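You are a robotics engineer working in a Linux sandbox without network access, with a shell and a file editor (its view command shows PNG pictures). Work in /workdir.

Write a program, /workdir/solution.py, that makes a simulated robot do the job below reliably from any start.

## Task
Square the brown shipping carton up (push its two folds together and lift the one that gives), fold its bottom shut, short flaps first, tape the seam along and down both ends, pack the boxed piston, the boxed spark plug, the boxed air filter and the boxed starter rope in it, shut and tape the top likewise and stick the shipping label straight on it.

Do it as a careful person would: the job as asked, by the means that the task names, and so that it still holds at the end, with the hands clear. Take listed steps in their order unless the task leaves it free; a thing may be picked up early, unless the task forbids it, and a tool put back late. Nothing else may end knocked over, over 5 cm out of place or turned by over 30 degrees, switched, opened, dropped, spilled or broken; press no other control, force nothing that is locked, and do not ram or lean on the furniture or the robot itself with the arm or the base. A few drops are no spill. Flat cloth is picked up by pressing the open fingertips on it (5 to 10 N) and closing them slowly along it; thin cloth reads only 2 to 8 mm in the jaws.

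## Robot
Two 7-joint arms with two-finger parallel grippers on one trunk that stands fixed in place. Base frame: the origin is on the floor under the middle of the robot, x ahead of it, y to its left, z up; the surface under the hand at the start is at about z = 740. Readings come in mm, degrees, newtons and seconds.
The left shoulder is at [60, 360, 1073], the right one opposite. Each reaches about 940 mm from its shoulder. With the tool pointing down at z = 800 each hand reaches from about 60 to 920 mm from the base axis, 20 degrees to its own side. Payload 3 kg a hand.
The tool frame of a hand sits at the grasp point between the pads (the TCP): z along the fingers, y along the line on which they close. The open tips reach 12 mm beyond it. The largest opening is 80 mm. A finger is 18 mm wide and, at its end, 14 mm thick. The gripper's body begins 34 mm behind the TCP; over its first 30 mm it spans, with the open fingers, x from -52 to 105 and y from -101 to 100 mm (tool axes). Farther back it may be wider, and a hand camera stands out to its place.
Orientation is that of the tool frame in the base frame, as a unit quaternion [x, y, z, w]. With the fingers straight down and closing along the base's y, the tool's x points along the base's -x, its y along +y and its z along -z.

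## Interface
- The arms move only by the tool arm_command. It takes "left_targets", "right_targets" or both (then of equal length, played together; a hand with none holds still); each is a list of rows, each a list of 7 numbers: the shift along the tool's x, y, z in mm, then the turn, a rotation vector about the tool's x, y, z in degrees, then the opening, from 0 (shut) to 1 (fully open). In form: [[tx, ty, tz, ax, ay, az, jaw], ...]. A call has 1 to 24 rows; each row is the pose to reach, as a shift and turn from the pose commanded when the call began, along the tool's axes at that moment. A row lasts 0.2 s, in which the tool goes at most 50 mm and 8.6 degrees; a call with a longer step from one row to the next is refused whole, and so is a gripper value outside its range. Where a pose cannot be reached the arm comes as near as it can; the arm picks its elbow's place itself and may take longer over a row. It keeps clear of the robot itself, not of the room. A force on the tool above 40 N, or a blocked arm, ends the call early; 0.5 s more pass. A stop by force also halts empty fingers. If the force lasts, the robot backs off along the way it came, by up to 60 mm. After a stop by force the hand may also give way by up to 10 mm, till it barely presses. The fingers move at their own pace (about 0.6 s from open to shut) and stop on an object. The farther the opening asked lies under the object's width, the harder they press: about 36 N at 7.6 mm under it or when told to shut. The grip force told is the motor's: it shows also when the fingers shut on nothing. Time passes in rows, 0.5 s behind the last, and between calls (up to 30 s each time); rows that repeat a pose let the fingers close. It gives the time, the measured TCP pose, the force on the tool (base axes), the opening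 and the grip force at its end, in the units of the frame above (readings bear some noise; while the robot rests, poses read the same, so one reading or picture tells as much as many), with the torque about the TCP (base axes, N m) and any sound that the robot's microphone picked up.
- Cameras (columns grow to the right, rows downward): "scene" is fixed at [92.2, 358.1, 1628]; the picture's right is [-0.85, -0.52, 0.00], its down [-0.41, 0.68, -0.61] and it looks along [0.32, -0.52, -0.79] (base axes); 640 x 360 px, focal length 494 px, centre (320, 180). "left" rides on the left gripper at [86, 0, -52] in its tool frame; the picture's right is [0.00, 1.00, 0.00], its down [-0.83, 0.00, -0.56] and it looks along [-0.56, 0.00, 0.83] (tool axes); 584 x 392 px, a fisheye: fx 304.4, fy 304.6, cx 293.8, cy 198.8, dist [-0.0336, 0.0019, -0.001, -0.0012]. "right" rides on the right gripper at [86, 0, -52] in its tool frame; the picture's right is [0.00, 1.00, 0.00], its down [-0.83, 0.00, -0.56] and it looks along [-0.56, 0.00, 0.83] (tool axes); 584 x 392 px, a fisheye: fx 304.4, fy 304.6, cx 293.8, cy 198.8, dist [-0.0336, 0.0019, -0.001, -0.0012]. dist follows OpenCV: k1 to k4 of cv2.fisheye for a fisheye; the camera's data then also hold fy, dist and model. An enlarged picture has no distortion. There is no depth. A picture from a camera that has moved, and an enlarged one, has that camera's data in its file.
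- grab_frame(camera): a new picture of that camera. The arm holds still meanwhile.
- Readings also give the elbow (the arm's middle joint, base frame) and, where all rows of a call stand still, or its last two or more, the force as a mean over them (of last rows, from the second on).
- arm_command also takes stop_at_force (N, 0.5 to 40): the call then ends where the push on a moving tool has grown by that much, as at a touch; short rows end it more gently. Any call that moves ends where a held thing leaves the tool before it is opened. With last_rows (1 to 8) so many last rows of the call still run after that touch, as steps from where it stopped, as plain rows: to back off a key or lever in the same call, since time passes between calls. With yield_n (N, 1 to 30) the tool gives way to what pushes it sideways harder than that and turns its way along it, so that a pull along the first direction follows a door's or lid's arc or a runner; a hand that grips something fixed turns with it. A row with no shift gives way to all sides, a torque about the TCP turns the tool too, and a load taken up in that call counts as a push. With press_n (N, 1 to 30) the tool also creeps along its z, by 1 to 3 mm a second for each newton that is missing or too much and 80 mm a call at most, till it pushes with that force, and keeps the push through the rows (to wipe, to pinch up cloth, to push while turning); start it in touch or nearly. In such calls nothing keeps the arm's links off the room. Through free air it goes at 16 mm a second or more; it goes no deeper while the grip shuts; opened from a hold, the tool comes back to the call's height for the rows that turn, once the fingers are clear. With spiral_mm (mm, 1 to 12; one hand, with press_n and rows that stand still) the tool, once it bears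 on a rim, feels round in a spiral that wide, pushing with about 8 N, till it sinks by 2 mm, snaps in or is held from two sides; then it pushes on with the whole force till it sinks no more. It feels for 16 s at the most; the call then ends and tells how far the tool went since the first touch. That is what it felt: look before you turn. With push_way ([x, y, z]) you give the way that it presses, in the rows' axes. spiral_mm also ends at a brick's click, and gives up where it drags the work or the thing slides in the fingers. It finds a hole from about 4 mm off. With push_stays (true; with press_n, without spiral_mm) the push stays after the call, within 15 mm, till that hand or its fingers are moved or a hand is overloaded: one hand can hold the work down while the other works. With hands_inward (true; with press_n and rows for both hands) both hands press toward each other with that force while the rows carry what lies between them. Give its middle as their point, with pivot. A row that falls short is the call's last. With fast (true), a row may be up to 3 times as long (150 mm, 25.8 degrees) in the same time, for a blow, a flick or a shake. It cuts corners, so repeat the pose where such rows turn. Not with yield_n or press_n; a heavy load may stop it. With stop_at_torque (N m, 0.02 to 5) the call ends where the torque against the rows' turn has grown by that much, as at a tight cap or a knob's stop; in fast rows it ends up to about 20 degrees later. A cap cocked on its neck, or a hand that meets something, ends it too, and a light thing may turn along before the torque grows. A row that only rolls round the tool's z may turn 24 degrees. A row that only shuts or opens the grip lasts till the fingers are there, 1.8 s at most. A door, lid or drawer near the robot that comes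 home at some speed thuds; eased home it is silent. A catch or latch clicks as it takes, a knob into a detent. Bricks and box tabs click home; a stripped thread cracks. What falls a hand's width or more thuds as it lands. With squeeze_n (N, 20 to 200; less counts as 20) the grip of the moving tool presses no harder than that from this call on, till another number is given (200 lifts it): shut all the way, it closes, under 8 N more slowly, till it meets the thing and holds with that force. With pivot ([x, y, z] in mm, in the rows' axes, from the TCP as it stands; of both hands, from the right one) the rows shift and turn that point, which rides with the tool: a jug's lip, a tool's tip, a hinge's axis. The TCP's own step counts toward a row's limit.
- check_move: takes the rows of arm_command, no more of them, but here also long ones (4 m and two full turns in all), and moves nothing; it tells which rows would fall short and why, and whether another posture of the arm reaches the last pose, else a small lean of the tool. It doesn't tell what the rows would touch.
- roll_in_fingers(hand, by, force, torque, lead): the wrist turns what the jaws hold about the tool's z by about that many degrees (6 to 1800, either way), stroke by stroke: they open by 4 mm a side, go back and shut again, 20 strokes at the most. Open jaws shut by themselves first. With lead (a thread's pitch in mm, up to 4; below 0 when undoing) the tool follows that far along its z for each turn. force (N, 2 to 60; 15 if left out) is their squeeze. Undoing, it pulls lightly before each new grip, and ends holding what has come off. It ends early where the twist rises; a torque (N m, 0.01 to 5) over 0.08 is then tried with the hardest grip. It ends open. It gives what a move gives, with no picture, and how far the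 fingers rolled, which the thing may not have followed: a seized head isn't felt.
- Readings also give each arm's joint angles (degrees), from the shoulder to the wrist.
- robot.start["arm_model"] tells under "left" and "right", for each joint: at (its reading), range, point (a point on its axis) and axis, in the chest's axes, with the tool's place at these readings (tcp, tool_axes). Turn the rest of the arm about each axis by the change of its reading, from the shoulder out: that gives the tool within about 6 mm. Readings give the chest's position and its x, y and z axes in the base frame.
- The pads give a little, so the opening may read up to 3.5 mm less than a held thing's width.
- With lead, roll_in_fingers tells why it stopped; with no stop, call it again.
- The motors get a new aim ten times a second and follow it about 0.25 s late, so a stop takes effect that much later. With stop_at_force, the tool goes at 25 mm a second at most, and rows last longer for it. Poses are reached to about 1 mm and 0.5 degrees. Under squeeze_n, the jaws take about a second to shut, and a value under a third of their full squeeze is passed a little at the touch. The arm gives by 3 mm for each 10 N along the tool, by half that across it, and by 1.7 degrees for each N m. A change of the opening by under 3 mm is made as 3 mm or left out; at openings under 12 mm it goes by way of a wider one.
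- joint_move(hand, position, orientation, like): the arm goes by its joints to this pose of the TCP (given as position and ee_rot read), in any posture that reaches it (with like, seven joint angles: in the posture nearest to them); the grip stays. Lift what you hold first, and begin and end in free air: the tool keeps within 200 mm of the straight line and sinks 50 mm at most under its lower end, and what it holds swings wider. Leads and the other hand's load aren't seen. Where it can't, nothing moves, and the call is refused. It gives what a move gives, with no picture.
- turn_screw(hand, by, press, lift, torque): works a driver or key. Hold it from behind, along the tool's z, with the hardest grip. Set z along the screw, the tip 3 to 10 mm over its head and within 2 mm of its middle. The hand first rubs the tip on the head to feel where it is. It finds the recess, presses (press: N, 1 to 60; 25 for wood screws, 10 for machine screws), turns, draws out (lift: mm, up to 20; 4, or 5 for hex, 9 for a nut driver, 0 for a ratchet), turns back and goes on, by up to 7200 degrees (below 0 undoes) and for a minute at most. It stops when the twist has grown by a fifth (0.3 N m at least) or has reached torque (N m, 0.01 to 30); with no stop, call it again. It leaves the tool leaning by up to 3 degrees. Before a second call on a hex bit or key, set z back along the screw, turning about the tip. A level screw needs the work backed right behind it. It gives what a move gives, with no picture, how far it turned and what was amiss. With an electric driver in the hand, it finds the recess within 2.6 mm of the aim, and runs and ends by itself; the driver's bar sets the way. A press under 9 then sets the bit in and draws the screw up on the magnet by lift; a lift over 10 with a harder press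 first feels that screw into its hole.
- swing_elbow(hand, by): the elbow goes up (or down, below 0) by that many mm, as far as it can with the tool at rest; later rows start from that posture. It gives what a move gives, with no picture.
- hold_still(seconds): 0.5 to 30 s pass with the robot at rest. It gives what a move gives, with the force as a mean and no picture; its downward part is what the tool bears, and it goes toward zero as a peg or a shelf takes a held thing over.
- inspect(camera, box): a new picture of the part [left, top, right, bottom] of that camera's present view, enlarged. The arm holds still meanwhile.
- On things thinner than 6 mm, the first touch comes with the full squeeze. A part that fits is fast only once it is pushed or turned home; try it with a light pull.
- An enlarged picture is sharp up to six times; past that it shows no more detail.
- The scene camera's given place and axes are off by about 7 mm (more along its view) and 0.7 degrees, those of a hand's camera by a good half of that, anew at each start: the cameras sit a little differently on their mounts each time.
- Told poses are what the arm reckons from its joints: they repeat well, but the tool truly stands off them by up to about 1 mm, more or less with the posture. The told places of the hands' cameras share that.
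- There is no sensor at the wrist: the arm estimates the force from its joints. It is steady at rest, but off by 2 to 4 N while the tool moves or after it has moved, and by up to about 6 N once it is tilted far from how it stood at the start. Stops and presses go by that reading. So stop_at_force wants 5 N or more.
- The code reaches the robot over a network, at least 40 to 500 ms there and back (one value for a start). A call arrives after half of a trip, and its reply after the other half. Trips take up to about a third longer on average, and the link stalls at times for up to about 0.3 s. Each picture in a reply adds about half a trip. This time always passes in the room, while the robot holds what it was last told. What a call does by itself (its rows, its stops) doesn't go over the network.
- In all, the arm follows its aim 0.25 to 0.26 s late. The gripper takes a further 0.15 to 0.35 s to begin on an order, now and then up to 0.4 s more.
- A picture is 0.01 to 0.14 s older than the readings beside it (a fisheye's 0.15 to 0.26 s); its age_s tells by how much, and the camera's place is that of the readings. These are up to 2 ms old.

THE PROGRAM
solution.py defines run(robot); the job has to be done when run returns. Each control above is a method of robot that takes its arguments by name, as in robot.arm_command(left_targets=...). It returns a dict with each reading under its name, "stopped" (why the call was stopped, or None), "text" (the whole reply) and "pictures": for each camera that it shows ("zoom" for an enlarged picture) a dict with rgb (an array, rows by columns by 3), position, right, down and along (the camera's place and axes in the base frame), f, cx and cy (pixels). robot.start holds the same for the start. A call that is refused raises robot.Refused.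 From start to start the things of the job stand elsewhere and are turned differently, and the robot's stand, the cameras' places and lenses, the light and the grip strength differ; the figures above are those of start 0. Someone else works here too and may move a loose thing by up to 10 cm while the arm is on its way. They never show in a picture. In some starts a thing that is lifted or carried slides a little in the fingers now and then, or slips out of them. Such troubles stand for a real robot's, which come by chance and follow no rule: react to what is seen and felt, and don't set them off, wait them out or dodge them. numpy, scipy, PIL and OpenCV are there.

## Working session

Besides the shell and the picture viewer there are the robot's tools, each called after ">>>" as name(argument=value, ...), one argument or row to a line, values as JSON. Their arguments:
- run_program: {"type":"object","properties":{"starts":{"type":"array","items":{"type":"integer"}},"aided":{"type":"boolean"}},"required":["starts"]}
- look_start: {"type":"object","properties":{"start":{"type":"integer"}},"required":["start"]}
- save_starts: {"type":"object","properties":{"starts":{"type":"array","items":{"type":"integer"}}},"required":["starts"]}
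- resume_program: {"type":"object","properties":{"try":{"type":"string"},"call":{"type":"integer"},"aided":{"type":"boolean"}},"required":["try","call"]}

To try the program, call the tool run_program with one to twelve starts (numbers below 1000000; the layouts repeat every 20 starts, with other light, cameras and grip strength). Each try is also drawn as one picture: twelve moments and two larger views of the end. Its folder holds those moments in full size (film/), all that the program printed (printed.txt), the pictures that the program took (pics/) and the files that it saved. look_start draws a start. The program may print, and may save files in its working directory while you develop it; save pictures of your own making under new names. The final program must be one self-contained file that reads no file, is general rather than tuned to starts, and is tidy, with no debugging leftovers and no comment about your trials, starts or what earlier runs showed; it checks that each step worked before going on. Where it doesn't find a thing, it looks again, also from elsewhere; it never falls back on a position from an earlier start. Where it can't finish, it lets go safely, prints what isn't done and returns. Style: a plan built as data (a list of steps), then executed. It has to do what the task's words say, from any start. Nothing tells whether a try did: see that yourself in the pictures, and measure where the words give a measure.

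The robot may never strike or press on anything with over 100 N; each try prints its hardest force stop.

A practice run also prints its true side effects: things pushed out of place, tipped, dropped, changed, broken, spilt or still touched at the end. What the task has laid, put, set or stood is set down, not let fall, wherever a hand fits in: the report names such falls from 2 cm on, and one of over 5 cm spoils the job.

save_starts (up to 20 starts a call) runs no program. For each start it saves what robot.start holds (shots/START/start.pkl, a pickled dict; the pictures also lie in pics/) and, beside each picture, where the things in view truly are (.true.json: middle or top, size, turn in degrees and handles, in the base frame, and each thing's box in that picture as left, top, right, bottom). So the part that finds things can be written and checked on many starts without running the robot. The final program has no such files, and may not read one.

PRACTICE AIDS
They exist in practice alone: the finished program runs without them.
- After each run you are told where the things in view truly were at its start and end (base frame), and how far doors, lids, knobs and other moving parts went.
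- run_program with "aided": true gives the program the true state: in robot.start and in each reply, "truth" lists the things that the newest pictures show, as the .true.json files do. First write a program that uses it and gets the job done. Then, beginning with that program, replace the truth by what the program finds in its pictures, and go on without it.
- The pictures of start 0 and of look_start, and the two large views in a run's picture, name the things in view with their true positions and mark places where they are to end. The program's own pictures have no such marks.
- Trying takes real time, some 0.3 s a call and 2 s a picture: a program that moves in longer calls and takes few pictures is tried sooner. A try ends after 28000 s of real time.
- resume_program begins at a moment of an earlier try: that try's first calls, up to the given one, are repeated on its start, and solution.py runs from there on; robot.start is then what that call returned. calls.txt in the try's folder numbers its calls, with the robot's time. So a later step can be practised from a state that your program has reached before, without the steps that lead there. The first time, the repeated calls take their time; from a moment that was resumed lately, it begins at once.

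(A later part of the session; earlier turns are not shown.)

```bash
cd /workdir; awk '/^== 20/,0' runs/096_start800/log.txt | cut -c1-220 | head -120; echo ------; awk '/^== 20/,0' runs/096_start819/log.txt | cut -c1-220 | head -120
```

```text
== 20 lay the label on [1026s] #511 real 1246
  . #512 ready+24 | ql [-12,-35,17,142,10,72,-1]
  . #513 ready+24 | qr [-3,-1,19,97,8,112,18]
   v51 shut_carton .17,.96 [ 483.7 -201.5] 240.2  skew 1 [78. 81. 51. 50.] | bt=90 ft=90 lt=90 lw=88 rt=91 rw=88 0s
  . #516 ready+24 | qr [-18,-28,-4,138,-2,70,-21]
  . #517 ready+24 | ql [-7,22,26,79,-1,102,19]
   v52 label .73,.98 [646.3 186.3] 262.4 err [0.3 1.3] 1.4 0s
   jm left [  43.   -7.  -21.  141. -100.   34. -161.] like [ 51.  -7. -28.]
  . #521 ready+24 | l z1034 d[0.2 0.1 0.1] F[ 1.9  0.9 -3.8] w55.9 | ql [43,-7,-21,141,-100,34,-161]
  . #522 lay_label+9 | l z874 d[-0.2  0.2  0.1] F[ 0.1  0.5 -4. ] w55.9 | ql [47,17,-23,137,-120,35,-127]
  . #523 lay_label+11 | l z834 d[ 0.4  0.4 -0.1] F[-0.4  1.8 -3.7] w55.9 | ql [45,26,-21,130,-123,34,-122]
  . #524 lay_label+12 | l z836 d[-1.3 -0.9  1.7] F[-4.3  1.4  4.1] w0.4 g24 T[ 10. -55.  -4.] | ql [45,26,-21,130,-123,34,-122]
  . #525 lay_label+13 | l z884 d[ 0.1 -0.2 -0.2] F[ 2.1  0.2 -4.3] w0.4 g25 T[ 24. -51. -11.] | ql [46,15,-23,137,-119,35,-129]
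  . #528 lay_label+14 | l z1011 d[ 1.   0.1 -0.1] F[-1.2  0.4 -3.6] w0.4 g24 T[-54.  -7.  23.] | ql [59,14,-12,119,90,41,-43]
  . #529 lay_label+15 | l z932 d[ 0.5 -0.4  0.4] F[-0.2  0.9 -2.8] w0.4 g25 T[-54.   4.   0.] | ql [56,22,-10,118,100,43,-54]
  . #530 lay_label+17 | l z877 d[-0.8  0.4 -0.3] F[ 0.6 -0.2 -2.1] w0.4 g25 T[-65.  30.   2.] | ql [64,27,-12,117,84,24,-46]
  . #531 lay_label+18 | l z877 d[ 0.5 -0.2 -0.2] F[ 0.9  1.5 -3.3] w16.3 | ql [64,28,-12,116,84,24,-46]
  . #532 lay_label+19 | l z902 d[ 0.3  0.2 -0.8] F[ 0.8 -0.2 -4.3] w16.3 | ql [65,24,-15,119,80,26,-43]
  . #533 lay_label+20 | l z1020 d[ 0.   0.1 -0.5] F[ 1.3  1.9 -4. ] w16.3 | ql [68,11,-20,121,58,29,-21]
  . #534 withdraw+1 | ql [68,2,-21,108,1,70,23]
   jm left [ -1. -33.   8. 142.   5.  72.   5.] like [ -1. -33.   9.]
  . #536 ready+24 | ql [-1,-33,8,142,5,72,5]
  . #537 ready+24 | qr [-3,-1,19,96,9,112,18]
   MOVED shipping label [646. 185. 815.] [418.0, 341.0, 1064.0] 156.0 90
   v53 shut_carton .17,.95 [ 484.8 -197.4] 238.9 err [2.8 0.8] 0.9 skew 2 [78. 81. 51. 50.] |  -122 90 bt=90 ft=90 lt=90 lw=88 rt=91 rw=88 0s
   v53 label .16,.00 NONE  0s
   @ ['label_on_carton', 'require']
PRINT Trying to lay the label on: the label is not on the carton.
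  . #540 ready+24 | qr [-18,-28,-4,138,-2,70,-22]
  . #541 ready+24 | qr [-3,0,20,96,8,112,18]
   v54 shut_carton .16,.95 [ 485.2 -199.6] 240.0 err [ 3.2 -1.4] 2.0 skew 2 [78. 81. 51. 50.] |  -122 90 bt=90 ft=90 lt=90 lw=88 rt=91 rw=88 0s
  . #544 ready+24 | qr [-19,-28,-4,138,-2,70,-22]
  . #545 ready+24 | ql [3,20,14,79,3,102,16]
   MOVED shipping label [ 419.  340. 1064.] [591.0, 237.0, 1079.0] 84.0 72
   v55 label .44,.22 NONE  0s
   v55 label .35,1.00 NONE  0s
  . #548 ready+24 | ql [-8,15,10,87,15,100,-2]
   MOVED shipping label [ 591.  237. 1079.] [588.0, 322.0, 1072.0] 80.0 74
   v56 label .36,.67 NONE  0s
   v56 label .28,.76 NONE  0s
  . #551 ready+24 | ql [14,20,18,79,-9,103,34]
   MOVED shipping label [ 588.  322. 1072.] [554.0, 154.0, 1098.0] 86.0 78
   v57 label .47,.11 NONE  0s
   v57 label .24,.83 NONE  0s
   @ ['lay_label', 'see', 'find']
PRINT Trying to lay the label on: the label is not to be seen.
  . #554 ready+24 | ql [4,-33,4,142,2,71,7]
  . #555 ready+24 | qr [-4,0,20,96,9,112,18]
   MOVED shipping label [ 554.  154. 1098.] [424.0, 339.0, 1064.0] 180.0 90
   v58 shut_carton .16,.96 [ 484.8 -198.5] 239.9 err [ 2.8 -0.3] 1.9 skew 1 [78. 81. 51. 50.] |  -122 90 bt=90 ft=90 lt=90 lw=88 rt=91 rw=88 0s
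   v58 label .17,.00 NONE  0s
   @ ['label_on_carton', 'require']
PRINT Trying to lay the label on: the label is not on the carton.
  . #558 ready+24 | qr [-19,-28,-4,138,-2,70,-22]
  . #559 ready+24 | qr [-4,-1,20,96,8,112,18]
   v59 shut_carton .16,.95 [ 484.2 -199.2] 239.0 err [ 2.2 -1. ] 1.0 skew 2 [78. 81. 51. 50.] |  -122 90 bt=90 ft=90 lt=90 lw=88 rt=91 rw=88 0s
  . #562 ready+24 | qr [-19,-28,-4,138,-2,70,-22]
  . #563 ready+24 | ql [7,20,8,79,4,102,15]
   MOVED shipping label [ 423.  339. 1064.] [602.0, 234.0, 1076.0] 179.0 89
   v60 label .47,.00 NONE  0s
   v60 label .22,.89 NONE  0s
  . #566 ready+24 | ql [-4,15,5,87,16,100,-2]
   MOVED shipping label [ 602.  234. 1076.] [601.0, 311.0, 1071.0] 174.0 76
   v61 label .48,.00 NONE  0s
   v61 label .16,.85 NONE  0s
  . #569 ready+24 | ql [18,19,13,80,-8,103,33]
   MOVED shipping label [ 601.  311. 1071.] [569.0, 127.0, 1096.0] 174.0 77
   v62 label .45,.00 NONE  0s
   v62 label .42,.08 NONE  0s
   @ ['lay_label', 'see', 'find']
PRINT Trying to lay the label on: the label is not to be seen.
  . #572 ready+24 | ql [8,-33,1,142,0,71,9]
  . #573 ready+24 | qr [-4,-1,20,96,9,112,18]
   MOVED shipping label [ 569.  127. 1096.] [424.0, 338.0, 1064.0] 175.0 90
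   v63 shut_carton .16,.96 [ 485.2 -198.6] 240.1 err [ 3.2 -0.4] 2.1 skew 1 [78. 81. 51. 50.] |  -122 90 bt=90 ft=90 lt=90 lw=88 rt=91 rw=88 0s
   v63 label .18,.00 NONE  0s
   @ ['label_on_carton', 'require']
PRINT Trying to lay the label on: the label is not on the carton.
  . #576 ready+24 | qr [-19,-28,-4,138,-2,70,-22]
  . #577 ready+24 | qr [-4,0,21,96,9,112,18]
   v64 shut_carton .17,.95 [ 485.1 -198.6] 239.6 err [ 3.1 -0.3] 1.6 skew 1 [78. 81. 51. 50.] |  -122 90 bt=90 ft=90 lt=90 lw=88 rt=91 rw=88 0s
  . #580 ready+24 | qr [-19,-28,-3,138,-2,70,-22]
  . #581 ready+24 | ql [11,20,4,79,6,102,14]
   MOVED shipping label [ 423.  338. 1064.] [600.0, 232.0, 1077.0] 179.0 90
   v65 label .47,.00 NONE  0s
   v65 label .21,.89 NONE  0s
  . #584 ready+24 | ql [0,15,0,87,17,101,-3]
   MOVED shipping label [ 600.  232. 1077.] [600.0, 312.0, 1071.0] 174.0 76
   v66 label .48,.00 NONE  0s
   v66 label .13,.88 NONE  0s
  . #587 ready+24 | ql [21,19,9,80,-7,103,32]
   MOVED shipping label [ 600.  312. 1071.] [570.0, 152.0, 1096.0] -178.0 99
   v67 label .45,.00 NONE  0s
   v67 label .16,.47 NONE  0s
   @ ['lay_label', 'see', 'find']
PRINT Trying to lay the label on: the label is not to be seen.
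  . #590 ready+24 | ql [12,-33,-2,142,-1,71,10]
  . #591 ready+24 | qr [-4,0,21,96,8,112,18]
   MOVED shipping label [ 570.  152. 1096.] [423.0, 338.0, 1064.0] 146.0 90
   v68 shut_carton .16,.96 [ 485.3 -198.5] 239.1 err [ 3.3 -0.2] 1.1 skew 2 [78. 81. 51. 50.] |  -122 90 bt=90 ft=90 lt=90 lw=88 rt=91 rw=88 0s
   v68 label .17,.00 NONE  0s
   @ ['label_on_carton', 'require']
PRINT Trying to lay the label on: the label is not on the carton.
  . #594 ready+24 | qr [-20,-28,-3,138,-1,70,-22]
  . #595 ready+24 | qr [-5,0,21,96,8,112,18]
   v69 shut_carton .17,.95 [ 484.1 -198.4] 239.6 err [ 2.1 -0.1] 1.6 skew 1 [78. 81. 51. 50.] |  -122 90 bt=90 ft=90 lt=90 lw=88 rt=91 rw=88 0s
  . #598 ready+24 | qr [-20,-28,-3,138,-1,70,-22]
  . #599 ready+24 | ql [14,21,0,78,7,103,14]
   MOVED shipping label [ 422.  338. 1064.] [593.0, 233.0, 1079.0] 104.0 73
   v70 label .64,.00 NONE  0s
   v70 label .25,1.00 NONE  0s
  . #602 ready+24 | ql [4,15,-3,87,18,101,-4]
   MOVED shipping label [ 593.  233. 1079.] [588.0, 317.0, 1072.0] 82.0 74
   v71 label .34,.67 NONE  0s
   v71 label .59,.06 NONE  0s
  . #605 ready+24 | ql [24,18,5,80,-6,102,31]
   MOVED shipping label [ 588.  317. 1072.] [555.0, 154.0, 1098.0] 106.0 82
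   v72 label .50,.11 NONE  0s
   v72 label .27,.83 NONE  0s
   @ ['lay_label', 'see', 'find']
------
== 20 lay the label on [1074s] #489 real 1288
  . #490 ready+24 | ql [-13,-35,19,142,11,72,-1]
  . #491 ready+24 | qr [2,4,16,91,8,112,20]
   v48 shut_carton .23,.98 [ 504.  -184.9] 233.8  skew 2 [80. 80. 55. 51.] | bt=90 ft=90 lt=90 lw=88 rt=90 rw=88 0s
  . #494 ready+24 | qr [-14,-28,-9,138,-4,70,-20]
  . #495 ready+24 | ql [-8,19,29,83,1,96,20]
   v49 label .71,.98 [675.8 147.8] 254.9 err [-0.2 -1.2] -0.1 0s
   jm left [   4.   -1.   16.  134. -105.   25. -160.] like [30. -1. -9.]
  . #499 ready+24 | l z1035 d[0.3 0.3 0.3] F[ 1.  -0.8  1.2] w56.0 | ql [4,-1,16,134,-105,25,-160]
  . #500 lay_label+9 | l z875 d[-0.4 -0.   0.6] F[-0.2 -0.8  1.8] w56.0 | ql [7,20,17,132,-128,39,-135]
  . #501 lay_label+11 | l z833 d[-0.   0.2 -1. ] F[-0.6  0.6 -0.1] w56.0 | ql [8,29,16,125,-131,41,-134]
  . #502 lay_label+12 | l z834 d[ 0.3 -0.1 -0.2] F[ 0.7 -1.2  3.4] w0.3 g35 T[-12. -45.  -3.] | ql [8,29,16,125,-131,41,-134]
  . #503 lay_label+13 | l z884 d[ 0.3  0.3 -0.4] F[ 0.3 -0.8  1.7] w0.3 g35 T[ -1. -12.  -9.] | ql [7,19,16,132,-127,38,-136]
  . #506 lay_label+14 | l z1011 d[-0.1  0.5 -0.4] F[ 0.9 -0.6  0.8] w0.3 g35 T[ 10. -15.   2.] | ql [17,17,27,117,74,42,-42]
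  . #507 lay_label+15 | l z931 d[ 1.  -0.  -0.3] F[ 0.8 -1.1  0.4] w0.3 g35 T[  4. -21.  10.] | ql [17,26,27,116,79,38,-52]
  . #508 lay_label+17 | l z878 d[-1.1 -0.2 -0. ] F[-1.6 -0.4 -0.2] w0.3 g35 T[ 12. -23.   1.] | ql [29,29,20,117,62,19,-42]
  . #509 lay_label+18 | l z878 d[-1.   0.   0.1] F[ 0.6 -1.4 -0.4] w16.3 | ql [29,29,20,117,62,19,-42]
  . #510 lay_label+19 | l z903 d[-0.5  0.2 -0.2] F[ 0.3 -0.5 -1.4] w16.3 | ql [28,25,19,118,59,22,-39]
  . #511 lay_label+20 | l z1021 d[-0.7  0.5  0.1] F[ 2.  -1.2 -1.4] w16.3 | ql [29,12,16,119,48,32,-24]
  . #512 withdraw+1 | ql [31,2,13,108,0,70,14]
  . #513 ready+24 | ql [13,-33,-3,142,-2,71,11]
  . #514 ready+24 | qr [2,4,16,91,8,112,20]
   MOVED shipping label [676. 149. 815.] [427.0, 339.0, 1078.0] 180.0 90
   v50 shut_carton .23,.99 [ 505.1 -184.8] 233.7 err [-1.4  1.2] -0.3 skew 2 [80. 80. 55. 51.] |  -126 90 bt=90 ft=90 lt=90 lw=88 rt=90 rw=88 0s
   v50 label .19,.00 NONE  0s
   @ ['label_on_carton', 'require']
PRINT Trying to lay the label on: the label is not on the carton.
  . #517 ready+24 | qr [-13,-28,-9,138,-4,70,-20]
  . #518 ready+24 | qr [3,4,15,90,8,113,20]
   v51 shut_carton .23,.98 [ 505.2 -184.9] 233.9 err [-1.3  1.1] -0.1 skew 2 [80. 80. 55. 51.] |  -126 90 bt=90 ft=90 lt=90 lw=88 rt=90 rw=88 0s
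  . #521 ready+24 | qr [-14,-28,-8,138,-4,70,-19]
  . #522 ready+24 | ql [16,16,-1,84,8,96,15]
   MOVED shipping label [ 428.  339. 1078.] [615.0, 208.0, 1091.0] 179.0 87
   v52 label .48,.00 NONE  0s
   v52 label .23,.85 NONE  0s
  . #525 ready+24 | ql [6,20,-3,80,19,102,0]
   MOVED shipping label [ 615.  208. 1091.] [620.0, 266.0, 740.0] -176.0 180
   v53 label .50,.00 NONE  0s
   v53 label .18,.66 NONE  0s
  . #528 ready+24 | ql [26,15,4,84,-4,96,32]
   v54 label .48,.00 NONE  0s
   v54 label .10,.71 NONE  0s
   @ ['lay_label', 'see', 'find']
PRINT Trying to lay the label on: the label is not to be seen.
   jm left [  2. -33.   6. 142.   4.  71.   6.] like [  2. -33.   6.]
  . #532 ready+24 | qr [2,4,16,91,8,112,19]
   v55 shut_carton .23,.98 [ 504.8 -184.9] 233.9 err [-1.7  1.1] -0.1 skew 2 [80. 80. 55. 51.] |  -126 90 bt=90 ft=90 lt=90 lw=88 rt=90 rw=88 0s
   v55 label .20,.00 NONE  0s
   @ ['label_on_carton', 'require']
PRINT Trying to lay the label on: the label is not on the carton.
  . #535 ready+24 | qr [-13,-28,-9,138,-4,70,-19]
  . #536 ready+24 | qr [3,4,15,91,8,112,19]
   v56 shut_carton .23,.99 [ 505.2 -185.3] 233.7 err [-1.3  0.7] -0.3 skew 2 [80. 80. 55. 51.] |  -126 90 bt=90 ft=90 lt=90 lw=88 rt=90 rw=88 0s
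  . #539 ready+24 | qr [-14,-28,-8,138,-4,70,-20]
  . #540 ready+24 | ql [6,17,12,83,5,96,17]
   v57 label .48,.00 NONE  0s
   v57 label .22,.89 NONE  0s
  . #543 ready+24 | ql [-4,20,9,80,16,101,2]
   v58 label .51,.00 NONE  0s
   v58 label .28,.63 NONE  0s
  . #546 ready+24 | ql [16,16,15,84,-7,96,33]
   v59 label .47,.00 NONE  0s
   v59 label .09,.71 NONE  0s
   @ ['lay_label', 'see', 'find']
PRINT Trying to lay the label on: the label is not to be seen.
  . #549 ready+24 | ql [7,-33,2,142,1,71,8]
  . #550 ready+24 | qr [2,4,16,91,8,113,20]
   v60 shut_carton .23,.99 [ 505.1 -185. ] 233.6 err [-1.4  1. ] -0.4 skew 2 [80. 80. 55. 51.] |  -126 90 bt=90 ft=90 lt=90 lw=88 rt=90 rw=88 0s
   v60 label .19,.00 NONE  0s
   @ ['label_on_carton', 'require']
PRINT Trying to lay the label on: the label is not on the carton.
  . #553 ready+24 | qr [-13,-28,-8,138,-4,70,-20]
  . #554 ready+24 | qr [3,4,16,90,8,113,20]
   v61 shut_carton .23,.99 [ 505.1 -184.7] 233.8 err [-1.4  1.3] -0.2 skew 1 [80. 80. 55. 51.] |  -126 90 bt=90 ft=90 lt=90 lw=88 rt=90 rw=88 0s
  . #557 ready+24 | qr [-15,-28,-8,138,-3,70,-21]
  . #558 ready+24 | ql [11,17,6,83,7,96,16]
   v62 label .47,.00 NONE  0s
   v62 label .22,.92 NONE  0s
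  . #561 ready+24 | ql [1,20,4,80,18,101,1]
   v63 label .48,.00 NONE  0s
   v63 label .28,.61 NONE  0s
  . #564 ready+24 | ql [21,15,10,84,-6,96,32]
   v64 label .48,.00 NONE  0s
   v64 label .14,.66 NONE  0s
   @ ['lay_label', 'see', 'find']
PRINT Trying to lay the label on: the label is not to be seen.
  . #567 ready+24 | ql [11,-33,-2,142,-1,71,10]
  . #568 ready+24 | qr [1,4,17,90,8,113,20]
   v65 shut_carton .22,.99 [ 505.4 -185.1] 233.9 err [-1.1  0.9] -0.1 skew 2 [80. 80. 55. 51.] |  -126 90 bt=90 ft=90 lt=90 lw=88 rt=90 rw=88 0s
   v65 label .18,.00 NONE  0s
   @ ['label_on_carton', 'require']
PRINT Trying to lay the label on: the label is not on the carton.
  . #571 ready+24 | qr [-14,-28,-8,138,-4,70,-20]
  . #572 ready+24 | qr [2,4,16,90,8,113,20]
   v66 shut_carton .23,.98 [ 505.2 -184.9] 233.9 err [-1.3  1.1] -0.1 skew 1 [80. 80. 55. 51.] |  -126 90 bt=90 ft=90 lt=90 lw=88 rt=90 rw=88 0s
  . #575 ready+24 | qr [-15,-28,-7,138,-3,70,-21]
  . #576 ready+24 | ql [15,17,2,83,8,96,15]
   v67 label .48,.00 NONE  0s
   v67 label .20,.99 NONE  0s
  . #579 ready+24 | ql [5,20,-1,80,18,101,0]
   v68 label .50,.00 NONE  0s
   v68 label .28,.64 NONE  0s
  . #582 ready+24 | ql [25,16,6,84,-5,96,32]
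   v69 label .47,.00 NONE  0s
   v69 label .10,.70 NONE  0s
   @ ['lay_label', 'see', 'find']
PRINT Trying to lay the label on: the label is not to be seen.
   jm left [  2. -33.   6. 142.   4.  71.   6.] like [  2. -33.   6.]
  . #586 ready+24 | qr [1,4,17,90,8,113,20]
   v70 shut_carton .23,.99 [ 504.9 -185. ] 233.7 err [-1.6  1. ] -0.3 skew 2 [80. 80. 55. 51.] |  -126 90 bt=90 ft=90 lt=90 lw=88 rt=90 rw=88 0s
   v70 label .19,.00 NONE  0s
   @ ['label_on_carton', 'require']
PRINT Trying to lay the label on: the label is not on the carton.
  . #589 ready+24 | qr [-16,-28,-7,138,-3,70,-21]
  . #590 ready+24 | qr [0,4,18,91,8,112,20]
   v71 shut_carton .23,.99 [ 504.7 -185.1] 233.9 err [-1.8  0.9] -0.1 skew 2 [80. 80. 55. 51.] |  -126 90 bt=90 ft=90 lt=90 lw=88 rt=90 rw=88 0s
  . #593 ready+24 | qr [-15,-28,-7,138,-4,70,-20]
  . #594 ready+24 | ql [6,17,12,83,5,96,17]
   v72 label .48,.00 NONE  0s
   v72 label .24,.93 NONE  0s
```

```bash
cd /workdir; grep -n "def \|^class " src/skills.py | head -150; grep -n -i "label" src/skills.py src/plan.py src/find.py src/core.py | cut -c1-200
```

```text
19:def way_up(side, pose):
26:def entering(pairs):
31:def on_folds(fold, along, angle, slide, left_tilt, squeeze, right_tilt, press):
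40:def squeezing(tube):
48:class Clasp(namedtuple('Clasp', 'back up lead jaw')):
51:    def poses(self, c, yaw, roll, tilt, squeeze=12):
57:    def route(self, stages):
65:class Flap(namedtuple('Flap', 'hinge inward R')):
69:    def of(cls, carton, index):
76:    def point(self, angle, reach, off):
79:    def on_edge(self, angle, lift=0):
83:    def leading(self, angle, reach=48, off=0):
86:    def pinched(self, jaw):
90:def rolling(carton, along, height, lean=0):
97:def gun_way(gun, side='right'):
106:def laying_over(place):
113:def gun_route(carton):
120:def pressing(point, back, jaw, lean=25):
126:def straddling(carton, angle, lift=0):
133:def beside_seam(carton, lift):
137:def pinching(bend, forward, tilt, jaw=0, back=0):
145:def label_way(label):
152:def laying(carton, slope, tilt, lift=0, jaw=0, back=0):
161:def grips(box, obstacles):
174:def drags(box, way, obstacles):
183:def way_down(grip):
189:def shut(poses):
195:class Job:
198:    def __init__(self, robot):
211:    def lift(self, side):
214:    def park(self, side):
218:    def approach(self, pairs):
225:    def withdraw(self, *sides):
228:    def grasp(self, side, way, name, finder, width):
246:    def put_back(self, side):
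260:    def release(self, side):
264:    def feel_for_loss(self, side):
275:    def back_off(self, side):
286:    def retire(self, side):
289:    def let_go(self):
299:    def see_carton(self, finder, z=TABLE):
306:    def see(self, name, side, finder):
311:    def clutter(self, but=None):
317:    def survey(self):
335:    def check_found(self):
338:    def choose_berth(self):
345:        def merit(place):
354:    def room_for_squaring(self, flat):
364:        def merit(goal):
375:    def make_room(self):
383:        def pair(k, height):
396:    def square_up(self):
402:        def leaning(*angles, press=0):
423:    def check_square(self):
428:    def transport(self, clasp, stages):
446:    def stand_up(self):
453:    def turn_upright(self):
464:    def berthed(self, finder, z):
475:    def check_standing(self, z):
482:    def tip_flap(self, flap, angle, final, dwell):
495:    def crease_flap(self, flap, dwell):
505:    def fold(self, z, index):
518:    def check_folded(self, z, index):
524:    def see_boxes(self, name):
531:    def draw_clear(self, name, obstacles):
535:        def merit(way):
551:    def easiest(self, options):
561:    def pack(self, name):
590:    def check_packed(self, name):
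598:    def room_for_hand(self, *poses):
601:    def take_gun(self, side, gun, route):
611:    def move_gun(self, side, gun, goal):
618:    def pass_gun(self):
623:        def merit(goal):
630:    def tip_gun(self, gun, home):
642:    def return_gun(self):
657:    def check_gun_back(self):
660:    def hold_shut(self, carton, route):
674:    def bear(self, pose, normal, force, unloaded):
688:    def roll_tape(self, carton):
723:    def tape(self, z):
735:    def check_taped(self, z):
748:    def lay_label(self):
771:    def label_on_carton(self):
777:    def press_label(self):
787:    def check_label(self):
791:    def clear_hands(self):
795:    def check_clear(self):
src/skills.py:9:LABEL_OFFSET = -43.0                    # from the seam to the label's middle
src/skills.py:14:         'label': [(-FEEDER[2] / 2 * Z, LABEL + FEEDER[2] * Z), (vec(0, 26, -FEEDER[2] / 2), FEEDER)]}
src/skills.py:138:    """The left hand on the label's end, which rises by tilt from where it bends."""
src/skills.py:145:def label_way(label):
src/skills.py:146:    """The left hand's way to the end of the label that stands out from its feeder."""
src/skills.py:147:    forward = heading(label.yaw + 90)
src/skills.py:148:    pinch = pinching(label.c - 19 * forward, forward, 35, 56)
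src/skills.py:153:    """The left hand on the label whose far end lies on the near long flap, while the rest of it rises at this slope."""
src/skills.py:154:    far_end = carton.top + LABEL_OFFSET * carton.across + LABEL[1] / 2 * carton.along
src/skills.py:155:    return pinching(far_end + LABEL[1] * 2 / 3 * (Z * sin(slope) - carton.along * cos(slope)) + lift * Z, carton.along, tilt, jaw, back)
src/skills.py:324:                    ('label', 'left', left[2:], find_label, Thing(vec(edge + 330, 170, TABLE + FEEDER[2]), 270, LABEL), 300)]
src/skills.py:339:        """Where the carton is worked on: within easy reach, and with room for the hands at both its ends and at the gun and the label."""
src/skills.py:342:        gun, label = self.lost.get('tape gun', self.things['tape gun']), self.things['label']
src/skills.py:343:        fetching = np.vstack([hand_points(gun_way(gun)[-1]), hand_points(label_way(label)[1])])
src/skills.py:746:    # ------------------------------------------------------------ label
src/skills.py:748:    def lay_label(self):
src/skills.py:749:        """Peels the label off its feeder and lays it on the near long flap, far end first."""
src/skills.py:751:        label = self.see('label', 'left', find_label)
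src/skills.py:752:        (above, before, pinch), lay = label_way(label), partial(laying, carton)
src/skills.py:753:        swivel = heading(label.yaw + (carton.yaw - 90 - label.yaw) % 360 / 2)        # the wrist has to go the long way round
src/skills.py:755:                        Pose(at_ease('left', (label.c + carton.c) / 2, CARRY), tool_axes(-Z, swivel), 0), lay(47, 35, 90)])
src/skills.py:771:    def label_on_carton(self):
src/skills.py:773:        label = find_label([self.eyes.views['right']], Thing(carton.top + LABEL_OFFSET * carton.across, carton.yaw + 90, LABEL), 35)
src/skills.py:774:        require(label, 'the label is not on the carton')
src/skills.py:775:        return label
src/skills.py:777:    def press_label(self):
src/skills.py:778:        hands, label = self.hands, self.label_on_carton()
src/skills.py:779:        spots = [Pose(label.c + off * label.axes[:, 1] + TIP * Z, tool_axes(-Z, self.carton.along), 24) for off in (-38, 0, 38)]
src/skills.py:783:            require(hands.go('right', spot.by(-12 * Z), speed=2.5, touch=10), 'the fingers do not meet the label')
src/skills.py:787:    def check_label(self):
src/skills.py:788:        slant = wrap(self.label_on_carton().yaw - self.carton.yaw - 90)
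src/skills.py:789:        require(abs(slant) < 6, f'the label is {abs(slant):.0f} degrees askew')
src/plan.py:24:    Step('lay the label on', Job.lay_label, Job.label_on_carton),
src/plan.py:25:    Step('press the label down', Job.press_label, Job.check_label),
src/plan.py:56:    print('Not done: ' + '; '.join(step.name for step in undone) + '.' if undone else 'The carton is packed, taped and labelled.')
src/find.py:79:def find_label(views, guess, reach):
src/find.py:80:    """The label; found afresh, it lies on its feeder, which is toward its own y."""
src/find.py:85:    label = moved_to(guess, best.values)
src/find.py:88:        label = max(label, label._replace(yaw=label.yaw + 180), key=lambda way: showing(views, dark)(way.c + rim @ way.axes.T).mean())
src/find.py:89:    return label if best.edges > .4 and best.paint > .3 else None
src/core.py:1:"""Erects a shipping carton, packs it, tapes it shut and labels it. Lengths in mm, angles in degrees."""
src/core.py:150:LABEL, FEEDER, LEAFLET = vec(76, 114, 0), vec(120, 118, 75), vec(420, 4, 296)
```

```bash
cd /workdir; sed -n 1,335p src/skills.py
```

```text
# ---------------------------------------------------------------- poses of the hands

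ALOFT = 1270.0                          # the tape gun swings clear of the carton at this height
CARRY = 1060.0                          # a box carried at this height clears the standing flaps
SQUARE_YAW = 266.0                      # the flat carton's heading at which both arms squeeze best
LEG = 48.0                              # how far the tape runs down an end wall
SAG = 4.0                               # how far the roller sinks when the gun is lifted by its handle
HANDLE_END = -92.0                      # from the gun's usual grip
LABEL_OFFSET = -43.0                    # from the seam to the label's middle
GUN_GRIP = tool_axes(vec(sin(26), 0, -cos(26)), X)      # so that the handle rests against the hand
GUN_RODS = [(vec(-105, 0, 0), vec(0, 0, 0), 16, 4), (vec(40, 5, 0), vec(170, -25, 0), 26, 5), (vec(48, 48, 0), vec(95, 48, 0), 28, 2)]
PARTS = {'tape gun': [(vec(-52, 0, 0), vec(130, 22, 28)), (vec(150, -15, 0), vec(80, 60, 52)),
                      *[(HUB, vec(a, b, 52)) for a, b in ((108, 40), (80, 80), (40, 108))]],
         'label': [(-FEEDER[2] / 2 * Z, LABEL + FEEDER[2] * Z), (vec(0, 26, -FEEDER[2] / 2), FEEDER)]}
RISING = [(2, 0, 3, 22, 12, 0), (7, 0, 3, 22, 12, 0), (12, 0, 3, 18, 12, 0), (20, 8, 3, 12, 14, 0), (30, 20, 3, 10, 18, 0),
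          (45, 48, 3, 8, 24, 0), (60, 85, 14, 6, 30, 0), (75, 120, 28, 4, 38, 0), (84, 135, 34, 2, 44, 3), (90, 135, 34, 0, 46, 6)]


def way_up(side, pose):
    """Out of a wall's way: up, then on up to where the arm is at ease while the hand rights itself."""
    lean = level(-pose.R[:, 2], 0)
    righted = Rotation.align_vectors([-Z], [pose.R[:, 2]])[0].as_matrix() @ pose.R
    return [pose.by(60 * Z + 25 * lean), Pose(at_ease(side, pose.p + 90 * lean, HIGH), righted, pose.jaw)]


def entering(pairs):
    """Each hand's path through its share of these pairs of poses, with the ways down to it and up from it."""
    return [[*way_up(side, path[0])[::-1], *path, *way_up(side, path[-1])] for side, path in zip(SIDES, zip(*pairs))]


def on_folds(fold, along, angle, slide, left_tilt, squeeze, right_tilt, press):
    """The hands on the two folds of the lying tube, opened to this angle and slid along from where its low fold was."""
    low, inset = fold + slide * along, squeeze / 2 - BOARD * sin(angle)
    left = on_wall(low + inset * along + (2 * TIP_X * sin(left_tilt) - .5) * Z, -along, Z, left_tilt, 36)
    high = low + (LENGTH - inset + WIDTH * cos(angle)) * along + (WIDTH * sin(angle) + BOARD - press) * Z
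    right = on_wall(high, along, Z, -right_tilt, 36)
    return left, right.by(8.4 * right.R[:, 2])


def squeezing(tube):
    """How the hands raise the lying tube: their poses by its angle, and the pairs to go through, the first still off the folds."""
    angle = min(90 + tube.skew, 80)
    stages = [[np.interp(angle, *np.array(RISING).T[[0, i]]) for i in range(6)]] + [stage for stage in RISING if stage[0] > angle + 1]
    pair = partial(on_folds, level(tube.c - ((LENGTH + WIDTH * cos(angle)) / 2 + stages[0][1]) * tube.along, TABLE + BOARD), tube.along)
    return pair, [pair(*stages[0][:3], -20, *stages[0][4:])] + [pair(*stage) for stage in stages]


class Clasp(namedtuple('Clasp', 'back up lead jaw')):
    """Both hands on the end walls: the fingers lie `back` and `up` from the walls' middle, and the hands are rolled by `lead`."""

    def poses(self, c, yaw, roll, tilt, squeeze=12):
        along = heading(yaw)
        middle = c + turn(along, -roll) @ (self.back * heading(yaw + 90) + self.up * Z)
        return [on_wall(middle + k * (LENGTH / 2 + BOARD - squeeze / 2) * along, k * along, turn(along, -roll - self.lead) @ Z, tilt, self.jaw)
                for k in (-1, 1)]

    def route(self, stages):
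        """The poses for each of the stages (middle, yaw, roll, hands' tilt), between two that stand off the walls."""
        return [self.poses(*stages[0], -36), *[self.poses(*stage) for stage in stages], self.poses(*stages[-1], -36)]


STANDING_UP, TURNING_OVER, SHIFTING = Clasp(-28, 35, 10, 14), Clasp(0, -18, 0, 36), Clasp(0, 25, 0, 36)


class Flap(namedtuple('Flap', 'hinge inward R')):
    """A point of a flap's hinge, the way it folds, and how the hand is turned that works on it."""

    @classmethod
    def of(cls, carton, index):
        k, R = (1, -1, -1, 1)[index], tool_axes(-Z, -carton.across)
        if index > 1:
            return cls(carton.c + k * WIDTH / 2 * carton.across + WALL / 2 * Z, -k * carton.across, R)
        hinge = carton.c + k * LENGTH / 2 * carton.along + 23 * heading(carton.yaw + 90 + carton.skew) + (WALL / 2 - 4) * Z
        return cls(hinge, -k * carton.along, R)

    def point(self, angle, reach, off):
        return self.hinge + reach * (Z * cos(angle) + self.inward * sin(angle)) + off * (Z * sin(angle) - self.inward * cos(angle))

    def on_edge(self, angle, lift=0):
        edge = self.point(angle, FLAP, BOARD / 2) + BOARD / 2 * sin(angle) * Z
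        return Pose(edge - 7 * self.inward * sin(angle) ** 8 + (TIP + lift) * Z, self.R, 0)

    def leading(self, angle, reach=48, off=0):
        return Pose(self.point(angle, reach, BOARD + off) - self.inward * (28 + TIP_Y * np.clip((95 - angle) / 10, 0, 1)) + TIP * Z, self.R, 56)

    def pinched(self, jaw):
        return Pose(self.hinge + self.inward * (jaw / 2 - BOARD) + (TIP - 41) * Z, self.R, jaw)


def rolling(carton, along, height, lean=0):
    """The right hand's pose for the roller's axis that far along the seam and over it; lean tips the handle ahead."""
    nose, trail = -(Z * cos(lean) + carton.along * sin(lean)), Z * sin(lean) - carton.along * cos(lean)
    axes = np.column_stack([nose, trail, np.cross(nose, trail)])
    return Pose(carton.top + along * carton.along + height * Z - axes @ (ROLLER - SAG * Z), axes @ GUN_GRIP, 0)


def gun_way(gun, side='right'):
    """A hand's way down to the gun, kept off the shoulder. An upturned gun is taken by its handle's end, so that it hangs."""
    nose = heading(gun.yaw)
    grip = Pose(gun.c + HANDLE_END * nose - 11 * Z, tool_axes(-Z, nose), 46) if gun.lean else Pose(gun.c, gun.axes @ GUN_GRIP, 46)
    reach = level(grip.p - SHOULDER[side], 0)
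    out, back = (unit(reach) * max(0, excess) for excess in (440 - np.linalg.norm(reach), np.linalg.norm(reach) - 600))
    return [grip.by(out - back).at(ALOFT), grip.by(out + 130 * Z), grip.by(out / 3 + 70 * Z), grip.by(35 * Z), grip]


def laying_over(place):
    """The way on which the hanging gun is swung past the vertical and laid on its other side, its nose pointing ahead."""
    arc = [Pose(place + (HANDLE_END + 320 * (1 - cos(angle))) * X + 290 * sin(angle) * Z, turn(Y, -min(55, 1.2 * angle)) @ tool_axes(-Z, -X), 46)
           for angle in (90, 75, 60, 45, 30, 15, 7, 0)]
    return [Pose(at_ease('right', place, ALOFT), arc[-1].R, 46), arc[0].by(60 * Z), *arc]


def gun_route(carton):
    """The poses through which the gun passes when it tapes."""
    roller, near = partial(rolling, carton), -carton.across
    return [roller(-115, 0).by(160 * near).at(ALOFT), roller(-175, 50).by(110 * near), roller(-160, -60), roller(-130, 18), roller(-100, 12),
            roller(0, 12, 10), roller(112, 12, 10), roller(112, 12, 63), roller(135, -66, 63), roller(140, -66, 34), roller(200, 60, 25)]


def pressing(point, back, jaw, lean=25):
    """The edges of both fingertips on a level face, the hand leaning toward `back`."""
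    R = tool_axes(-Z * cos(lean) - back * sin(lean), back)
    return Pose(point - R @ vec(TIP_X * (lean > 0), 0, TIP), R, jaw)


def straddling(carton, angle, lift=0):
    """One fingertip on each long flap where they stand at this angle, so that the push has no sideways part."""
    apart = WIDTH / 2 - 64 * sin(angle - 6) + BOARD * cos(angle)
    point = carton.top + 75 * carton.along + (64 * cos(angle) + BOARD * (sin(angle) - 1) + lift) * Z
    return pressing(point, heading(carton.yaw - 148), min(80, 2 * apart / cos(32)))


def beside_seam(carton, lift):
    return pressing(carton.top + 15 * carton.along - 64 * carton.across + lift * Z, -carton.across, 30)


def pinching(bend, forward, tilt, jaw=0, back=0):
    """The left hand on the label's end, which rises by tilt from where it bends."""
    R = tool_axes(forward * cos(tilt) - Z * sin(tilt), np.cross(forward, Z))
    tips = bend - (22 + back) * R[:, 2]
    R = turn(Z * cos(tilt) + forward * sin(tilt), 20) @ R
    return Pose(tips - TIP * R[:, 2], R, jaw)


def label_way(label):
    """The left hand's way to the end of the label that stands out from its feeder."""
    forward = heading(label.yaw + 90)
    pinch = pinching(label.c - 19 * forward, forward, 35, 56)
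    return [pinch.by(200 * Z - 25 * forward), pinch.by(-25 * forward), pinch]


def laying(carton, slope, tilt, lift=0, jaw=0, back=0):
    """The left hand on the label whose far end lies on the near long flap, while the rest of it rises at this slope."""
    far_end = carton.top + LABEL_OFFSET * carton.across + LABEL[1] / 2 * carton.along
    return pinching(far_end + LABEL[1] * 2 / 3 * (Z * sin(slope) - carton.along * cos(slope)) + lift * Z, carton.along, tilt, jaw, back)


Grip = namedtuple('Grip', 'merit pose width hang')


def grips(box, obstacles):
    """The grips across a box that clear its neighbours, rolled if need be; the box then hangs that far below the TCP."""
    for quarter, roll, play in product(range(4), (0, -6, 6, -12, 12, -17, 17), (22, 14)):
        length, width = box.size[[quarter % 2, 1 - quarter % 2]]
        toward, jaw = heading(box.yaw + 90 * quarter), width + play
        point = box.c + np.clip(49 - length / 2, 0, length / 2 - 11) * toward
        height = max(box.size[2] - 6, 29, TIP + 5 + (jaw / 2 + TIP_Y) * abs(sin(roll)))
        pose = Pose(level(point, TABLE + height), turn(toward, roll) @ tool_axes(-Z, toward), jaw)
        room = clearance(obstacles, hand_points(pose))
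        if width < 62 and room > 6:
            yield Grip(min(room, 20) / 4 - abs(roll) / 4 + (play - 22) / 3, pose, width, height - width / 2 * abs(sin(roll)))


def drags(box, way, obstacles):
    """The poses in which the shut fingertips can drag a box that way, leaning off its neighbours if need be."""
    for yaw, lean in product(range(0, 360, 30), (0, 20, 35)):
        pose = pressing(box.c + box.size[2] / 2 * Z, heading(yaw), 0, lean)
        room = min(clearance(obstacles, hand_points(pose.by(k * way))) for k in (0, 1))
        if room > 6:
            yield Grip(min(room, 20) / 4 - lean / 15, pose, 0, 0)


def way_down(grip):
    """The left hand's way to a grip, from where the arm is at ease."""
    top = Pose(at_ease('left', grip.p, HIGH), tool_axes(-Z, level(grip.R[:, 0], 0)), grip.jaw)
    return [top, grip.by(120 * Z), grip.by(70 * Z), grip.by(35 * Z), grip]


def shut(poses):
    return [pose.opened(0) for pose in poses]


# ---------------------------------------------------------------- the job

class Job:
    """The steps of the job and their checks; each raises Trouble if it finds something amiss."""

    def __init__(self, robot):
        self.hands = Hands(robot)
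        self.eyes = Eyes(robot, self.hands)
        self.edge = self.berth = None
        self.carton = Carton(vec(500, -180, TABLE), 280)
        self.things = {}                # what lies on the table, by name
        self.held = {}                  # for a hand that holds something: its name and the way down to where it belongs
        self.lost = {}                  # where the things belong that have slipped out of a hand
        self.stacks = {-1: 0, 1: 0}     # heights of the near and the far stack in the carton
        self.sight = (None, None)       # the finder and the hands' state of the last look at the carton

    # ------------------------------------------------------------ small moves and looks

    def lift(self, side):
        self.hands.go(side, self.hands.aim[side].at(max(HIGH, self.hands.aim[side].p[2])), speed=35, loose=side not in self.held)

    def park(self, side):
        if max(self.hands.aim[side].gap(PARKED[side])) > 5:
            self.hands.ready(side, [PARKED[side]])

    def approach(self, pairs):
        """Brings both hands to just above the first of these pairs of poses, ready to follow them."""
        self.park('left')
        left, right = entering(pairs)
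        self.hands.ready('left', left, self.hands.ready('right', right))
        self.hands.both((left[1], right[1]), speed=35)

    def withdraw(self, *sides):
        self.hands.move(speed=30, loose=True, **{side: way_up(side, self.hands.aim[side]) for side in sides})

    def grasp(self, side, way, name, finder, width):
        """Goes down the way, sees from above the grip that the thing is still there, takes it and goes up again."""
        hands, thing, (*descent, close, grip) = self.hands, self.things[name], way
        hands.go(side, *descent, speed=35)
        hands.trim(side)
        view = self.eyes.view(side)
        sightings = (finder([view.from_nearer(by)], thing, 20) for by in (0, 5, -5, 10, -10))
        require(any(seen and np.linalg.norm(seen.c - thing.c) < 14 and abs(wrap(seen.yaw - thing.yaw)) < 8 for seen in sightings),
                f'the {name} is no longer where it was')
        hands.go(side, close, speed=15)
        hands.go(side, grip, touch=8)
        require(hands.pose(side).p[2] < grip.p[2] + 5, f'something is in the way to the {name}')
        hands.set_jaw(side, 0, 6)
        self.held[side] = name, way
        hands.go(side, close.opened(0), speed=7)
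        require(abs(hands.pose(side).jaw - width) < 6, f'the {name} is not in the hand')
        hands.go(side, *shut(descent[::-1]), speed=25)

    def put_back(self, side):
        """Sets what the hand holds down where it belongs."""
        hands, (_, way) = self.hands, self.held[side]
        pose, top = hands.aim[side], way[0].p[2]
        eased = pose._replace(p=at_ease(side, pose.p, top))
        hands.go(side, pose.toward(eased, 4)[0].at(min(pose.p[2] + 100, top)), eased, speed=25)
        hands.ready(side, shut(way))
        hands.go(side, *shut(way[1:-1]), speed=25)
        hands.go(side, way[-1].opened(0).by(-3 * Z), touch=6)
        hands.set_jaw(side, way[-1].jaw)
        self.release(side)
        hands.go(side, way[-2], speed=12, loose=True)
        hands.go(side, *way[-3:0:-1], way[0].at(HIGH), speed=35)

    def release(self, side):
        self.held.pop(side, None)
        self.hands.arms[side].load = []

    def feel_for_loss(self, side):
        """If the fingers have shut on nothing, what they held is to be sought below them."""
        if side in self.held:
            self.hands.set_jaw(side, 0)
            pose, name = self.hands.pose(side), self.held[side][0]
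            if pose.jaw < 10:
                thing = self.things[name]
                self.lost.setdefault(name, thing)
                self.things[name] = thing._replace(c=level(pose.p, thing.c[2]))
                self.release(side)

    def back_off(self, side):
        hands, pose = self.hands, self.hands.aim[side]
        if pose.p[2] < HIGH - 5:
            loose = pose if side in self.held else pose.opened(min(80, pose.jaw + 20))
            hands.go(side, *[loose] * 3, loose.by(20 * self.carton.outward(pose.p) + 10 * Z), speed=8, loose=True)
            hands.go(side, hands.aim[side].at(max(1015, pose.p[2] + 30)), speed=15, loose=True)
            if side not in self.held:
                if self.held:           # out from under the other arm
                    hands.shift(side, 80 * unit(level(SHOULDER[side] - pose.p, 0)) + 15 * Z, speed=15)
                self.withdraw(side)

    def retire(self, side):
        (self.put_back if side in self.held else self.park)(side)

    def let_go(self):
        """Backs both hands out of whatever they were at, the empty one first unless it is hindered, and puts back what they hold."""
        for order in (1, 1, -1, 1):
            try:
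                for move, side in product((self.feel_for_loss, self.back_off, self.retire), sorted(SIDES, key=self.held.__contains__)[::order]):
                    move(side)
                return
            except (Trouble, self.hands.robot.Refused) as trouble:
                print(f'A hand is hindered: {trouble}.')

    def see_carton(self, finder, z=TABLE):
        if self.sight[0] is not finder or self.sight[1] is not self.hands.reply:
            self.park('left')
            self.carton = self.eyes.find('carton', 'right', finder, self.carton._replace(c=level(self.carton.c, z)), height=1300)
            self.sight = (finder, self.hands.reply)
        return self.carton

    def see(self, name, side, finder):
        self.park(SIDES[side == 'left'])
        self.things[name] = self.eyes.find(name, side, finder, self.things[name])
        return self.things[name]

    def clutter(self, but=None):
        return [part for name, thing in self.things.items() if name != but
                for part in ([thing.part(*part) for part in PARTS[name]] if name in PARTS else [thing])]

    # ------------------------------------------------------------ surveying

    def survey(self):
        """Finds the table's edge and everything on the table."""
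        eyes = self.eyes
        right, left = eyes.scan('right'), eyes.scan('left')
        edge = self.edge = find_table_edge([right[2], left[2]])
        searches = [('carton', 'right', right[2:3], find_tube, Carton(vec(edge + 170, -180, TABLE), 280), 240),
                    ('tape gun', 'right', right[3:], find_gun, Thing(vec(edge + 180, -500, TABLE + 29), 0, np.zeros(3)), 150),
                    ('label', 'left', left[2:], find_label, Thing(vec(edge + 330, 170, TABLE + FEEDER[2]), 270, LABEL), 300)]
        searches += [(name, 'left', left[::2], partial(find_box, name), Thing(vec(edge + 230, 170, TABLE), 0, size), 300)
                     for name, (size, *_) in BOXES.items()]
        searches += [('leaflet', 'right', right[:3], find_leaflet, Thing(vec(edge + 510, -220, TABLE + 133), 270, LEAFLET, -27), 240)]
        for name, side, views, finder, guess, reach in searches:
            self.park(SIDES[side == 'left'])
            self.things[name] = finder(views, guess, reach) or eyes.find(name, side, finder, guess, reach)
        self.carton = self.things.pop('carton')
        for arm in self.hands.arms.values():
            arm.obstacles = [self.things['leaflet']]

    def check_found(self):
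```

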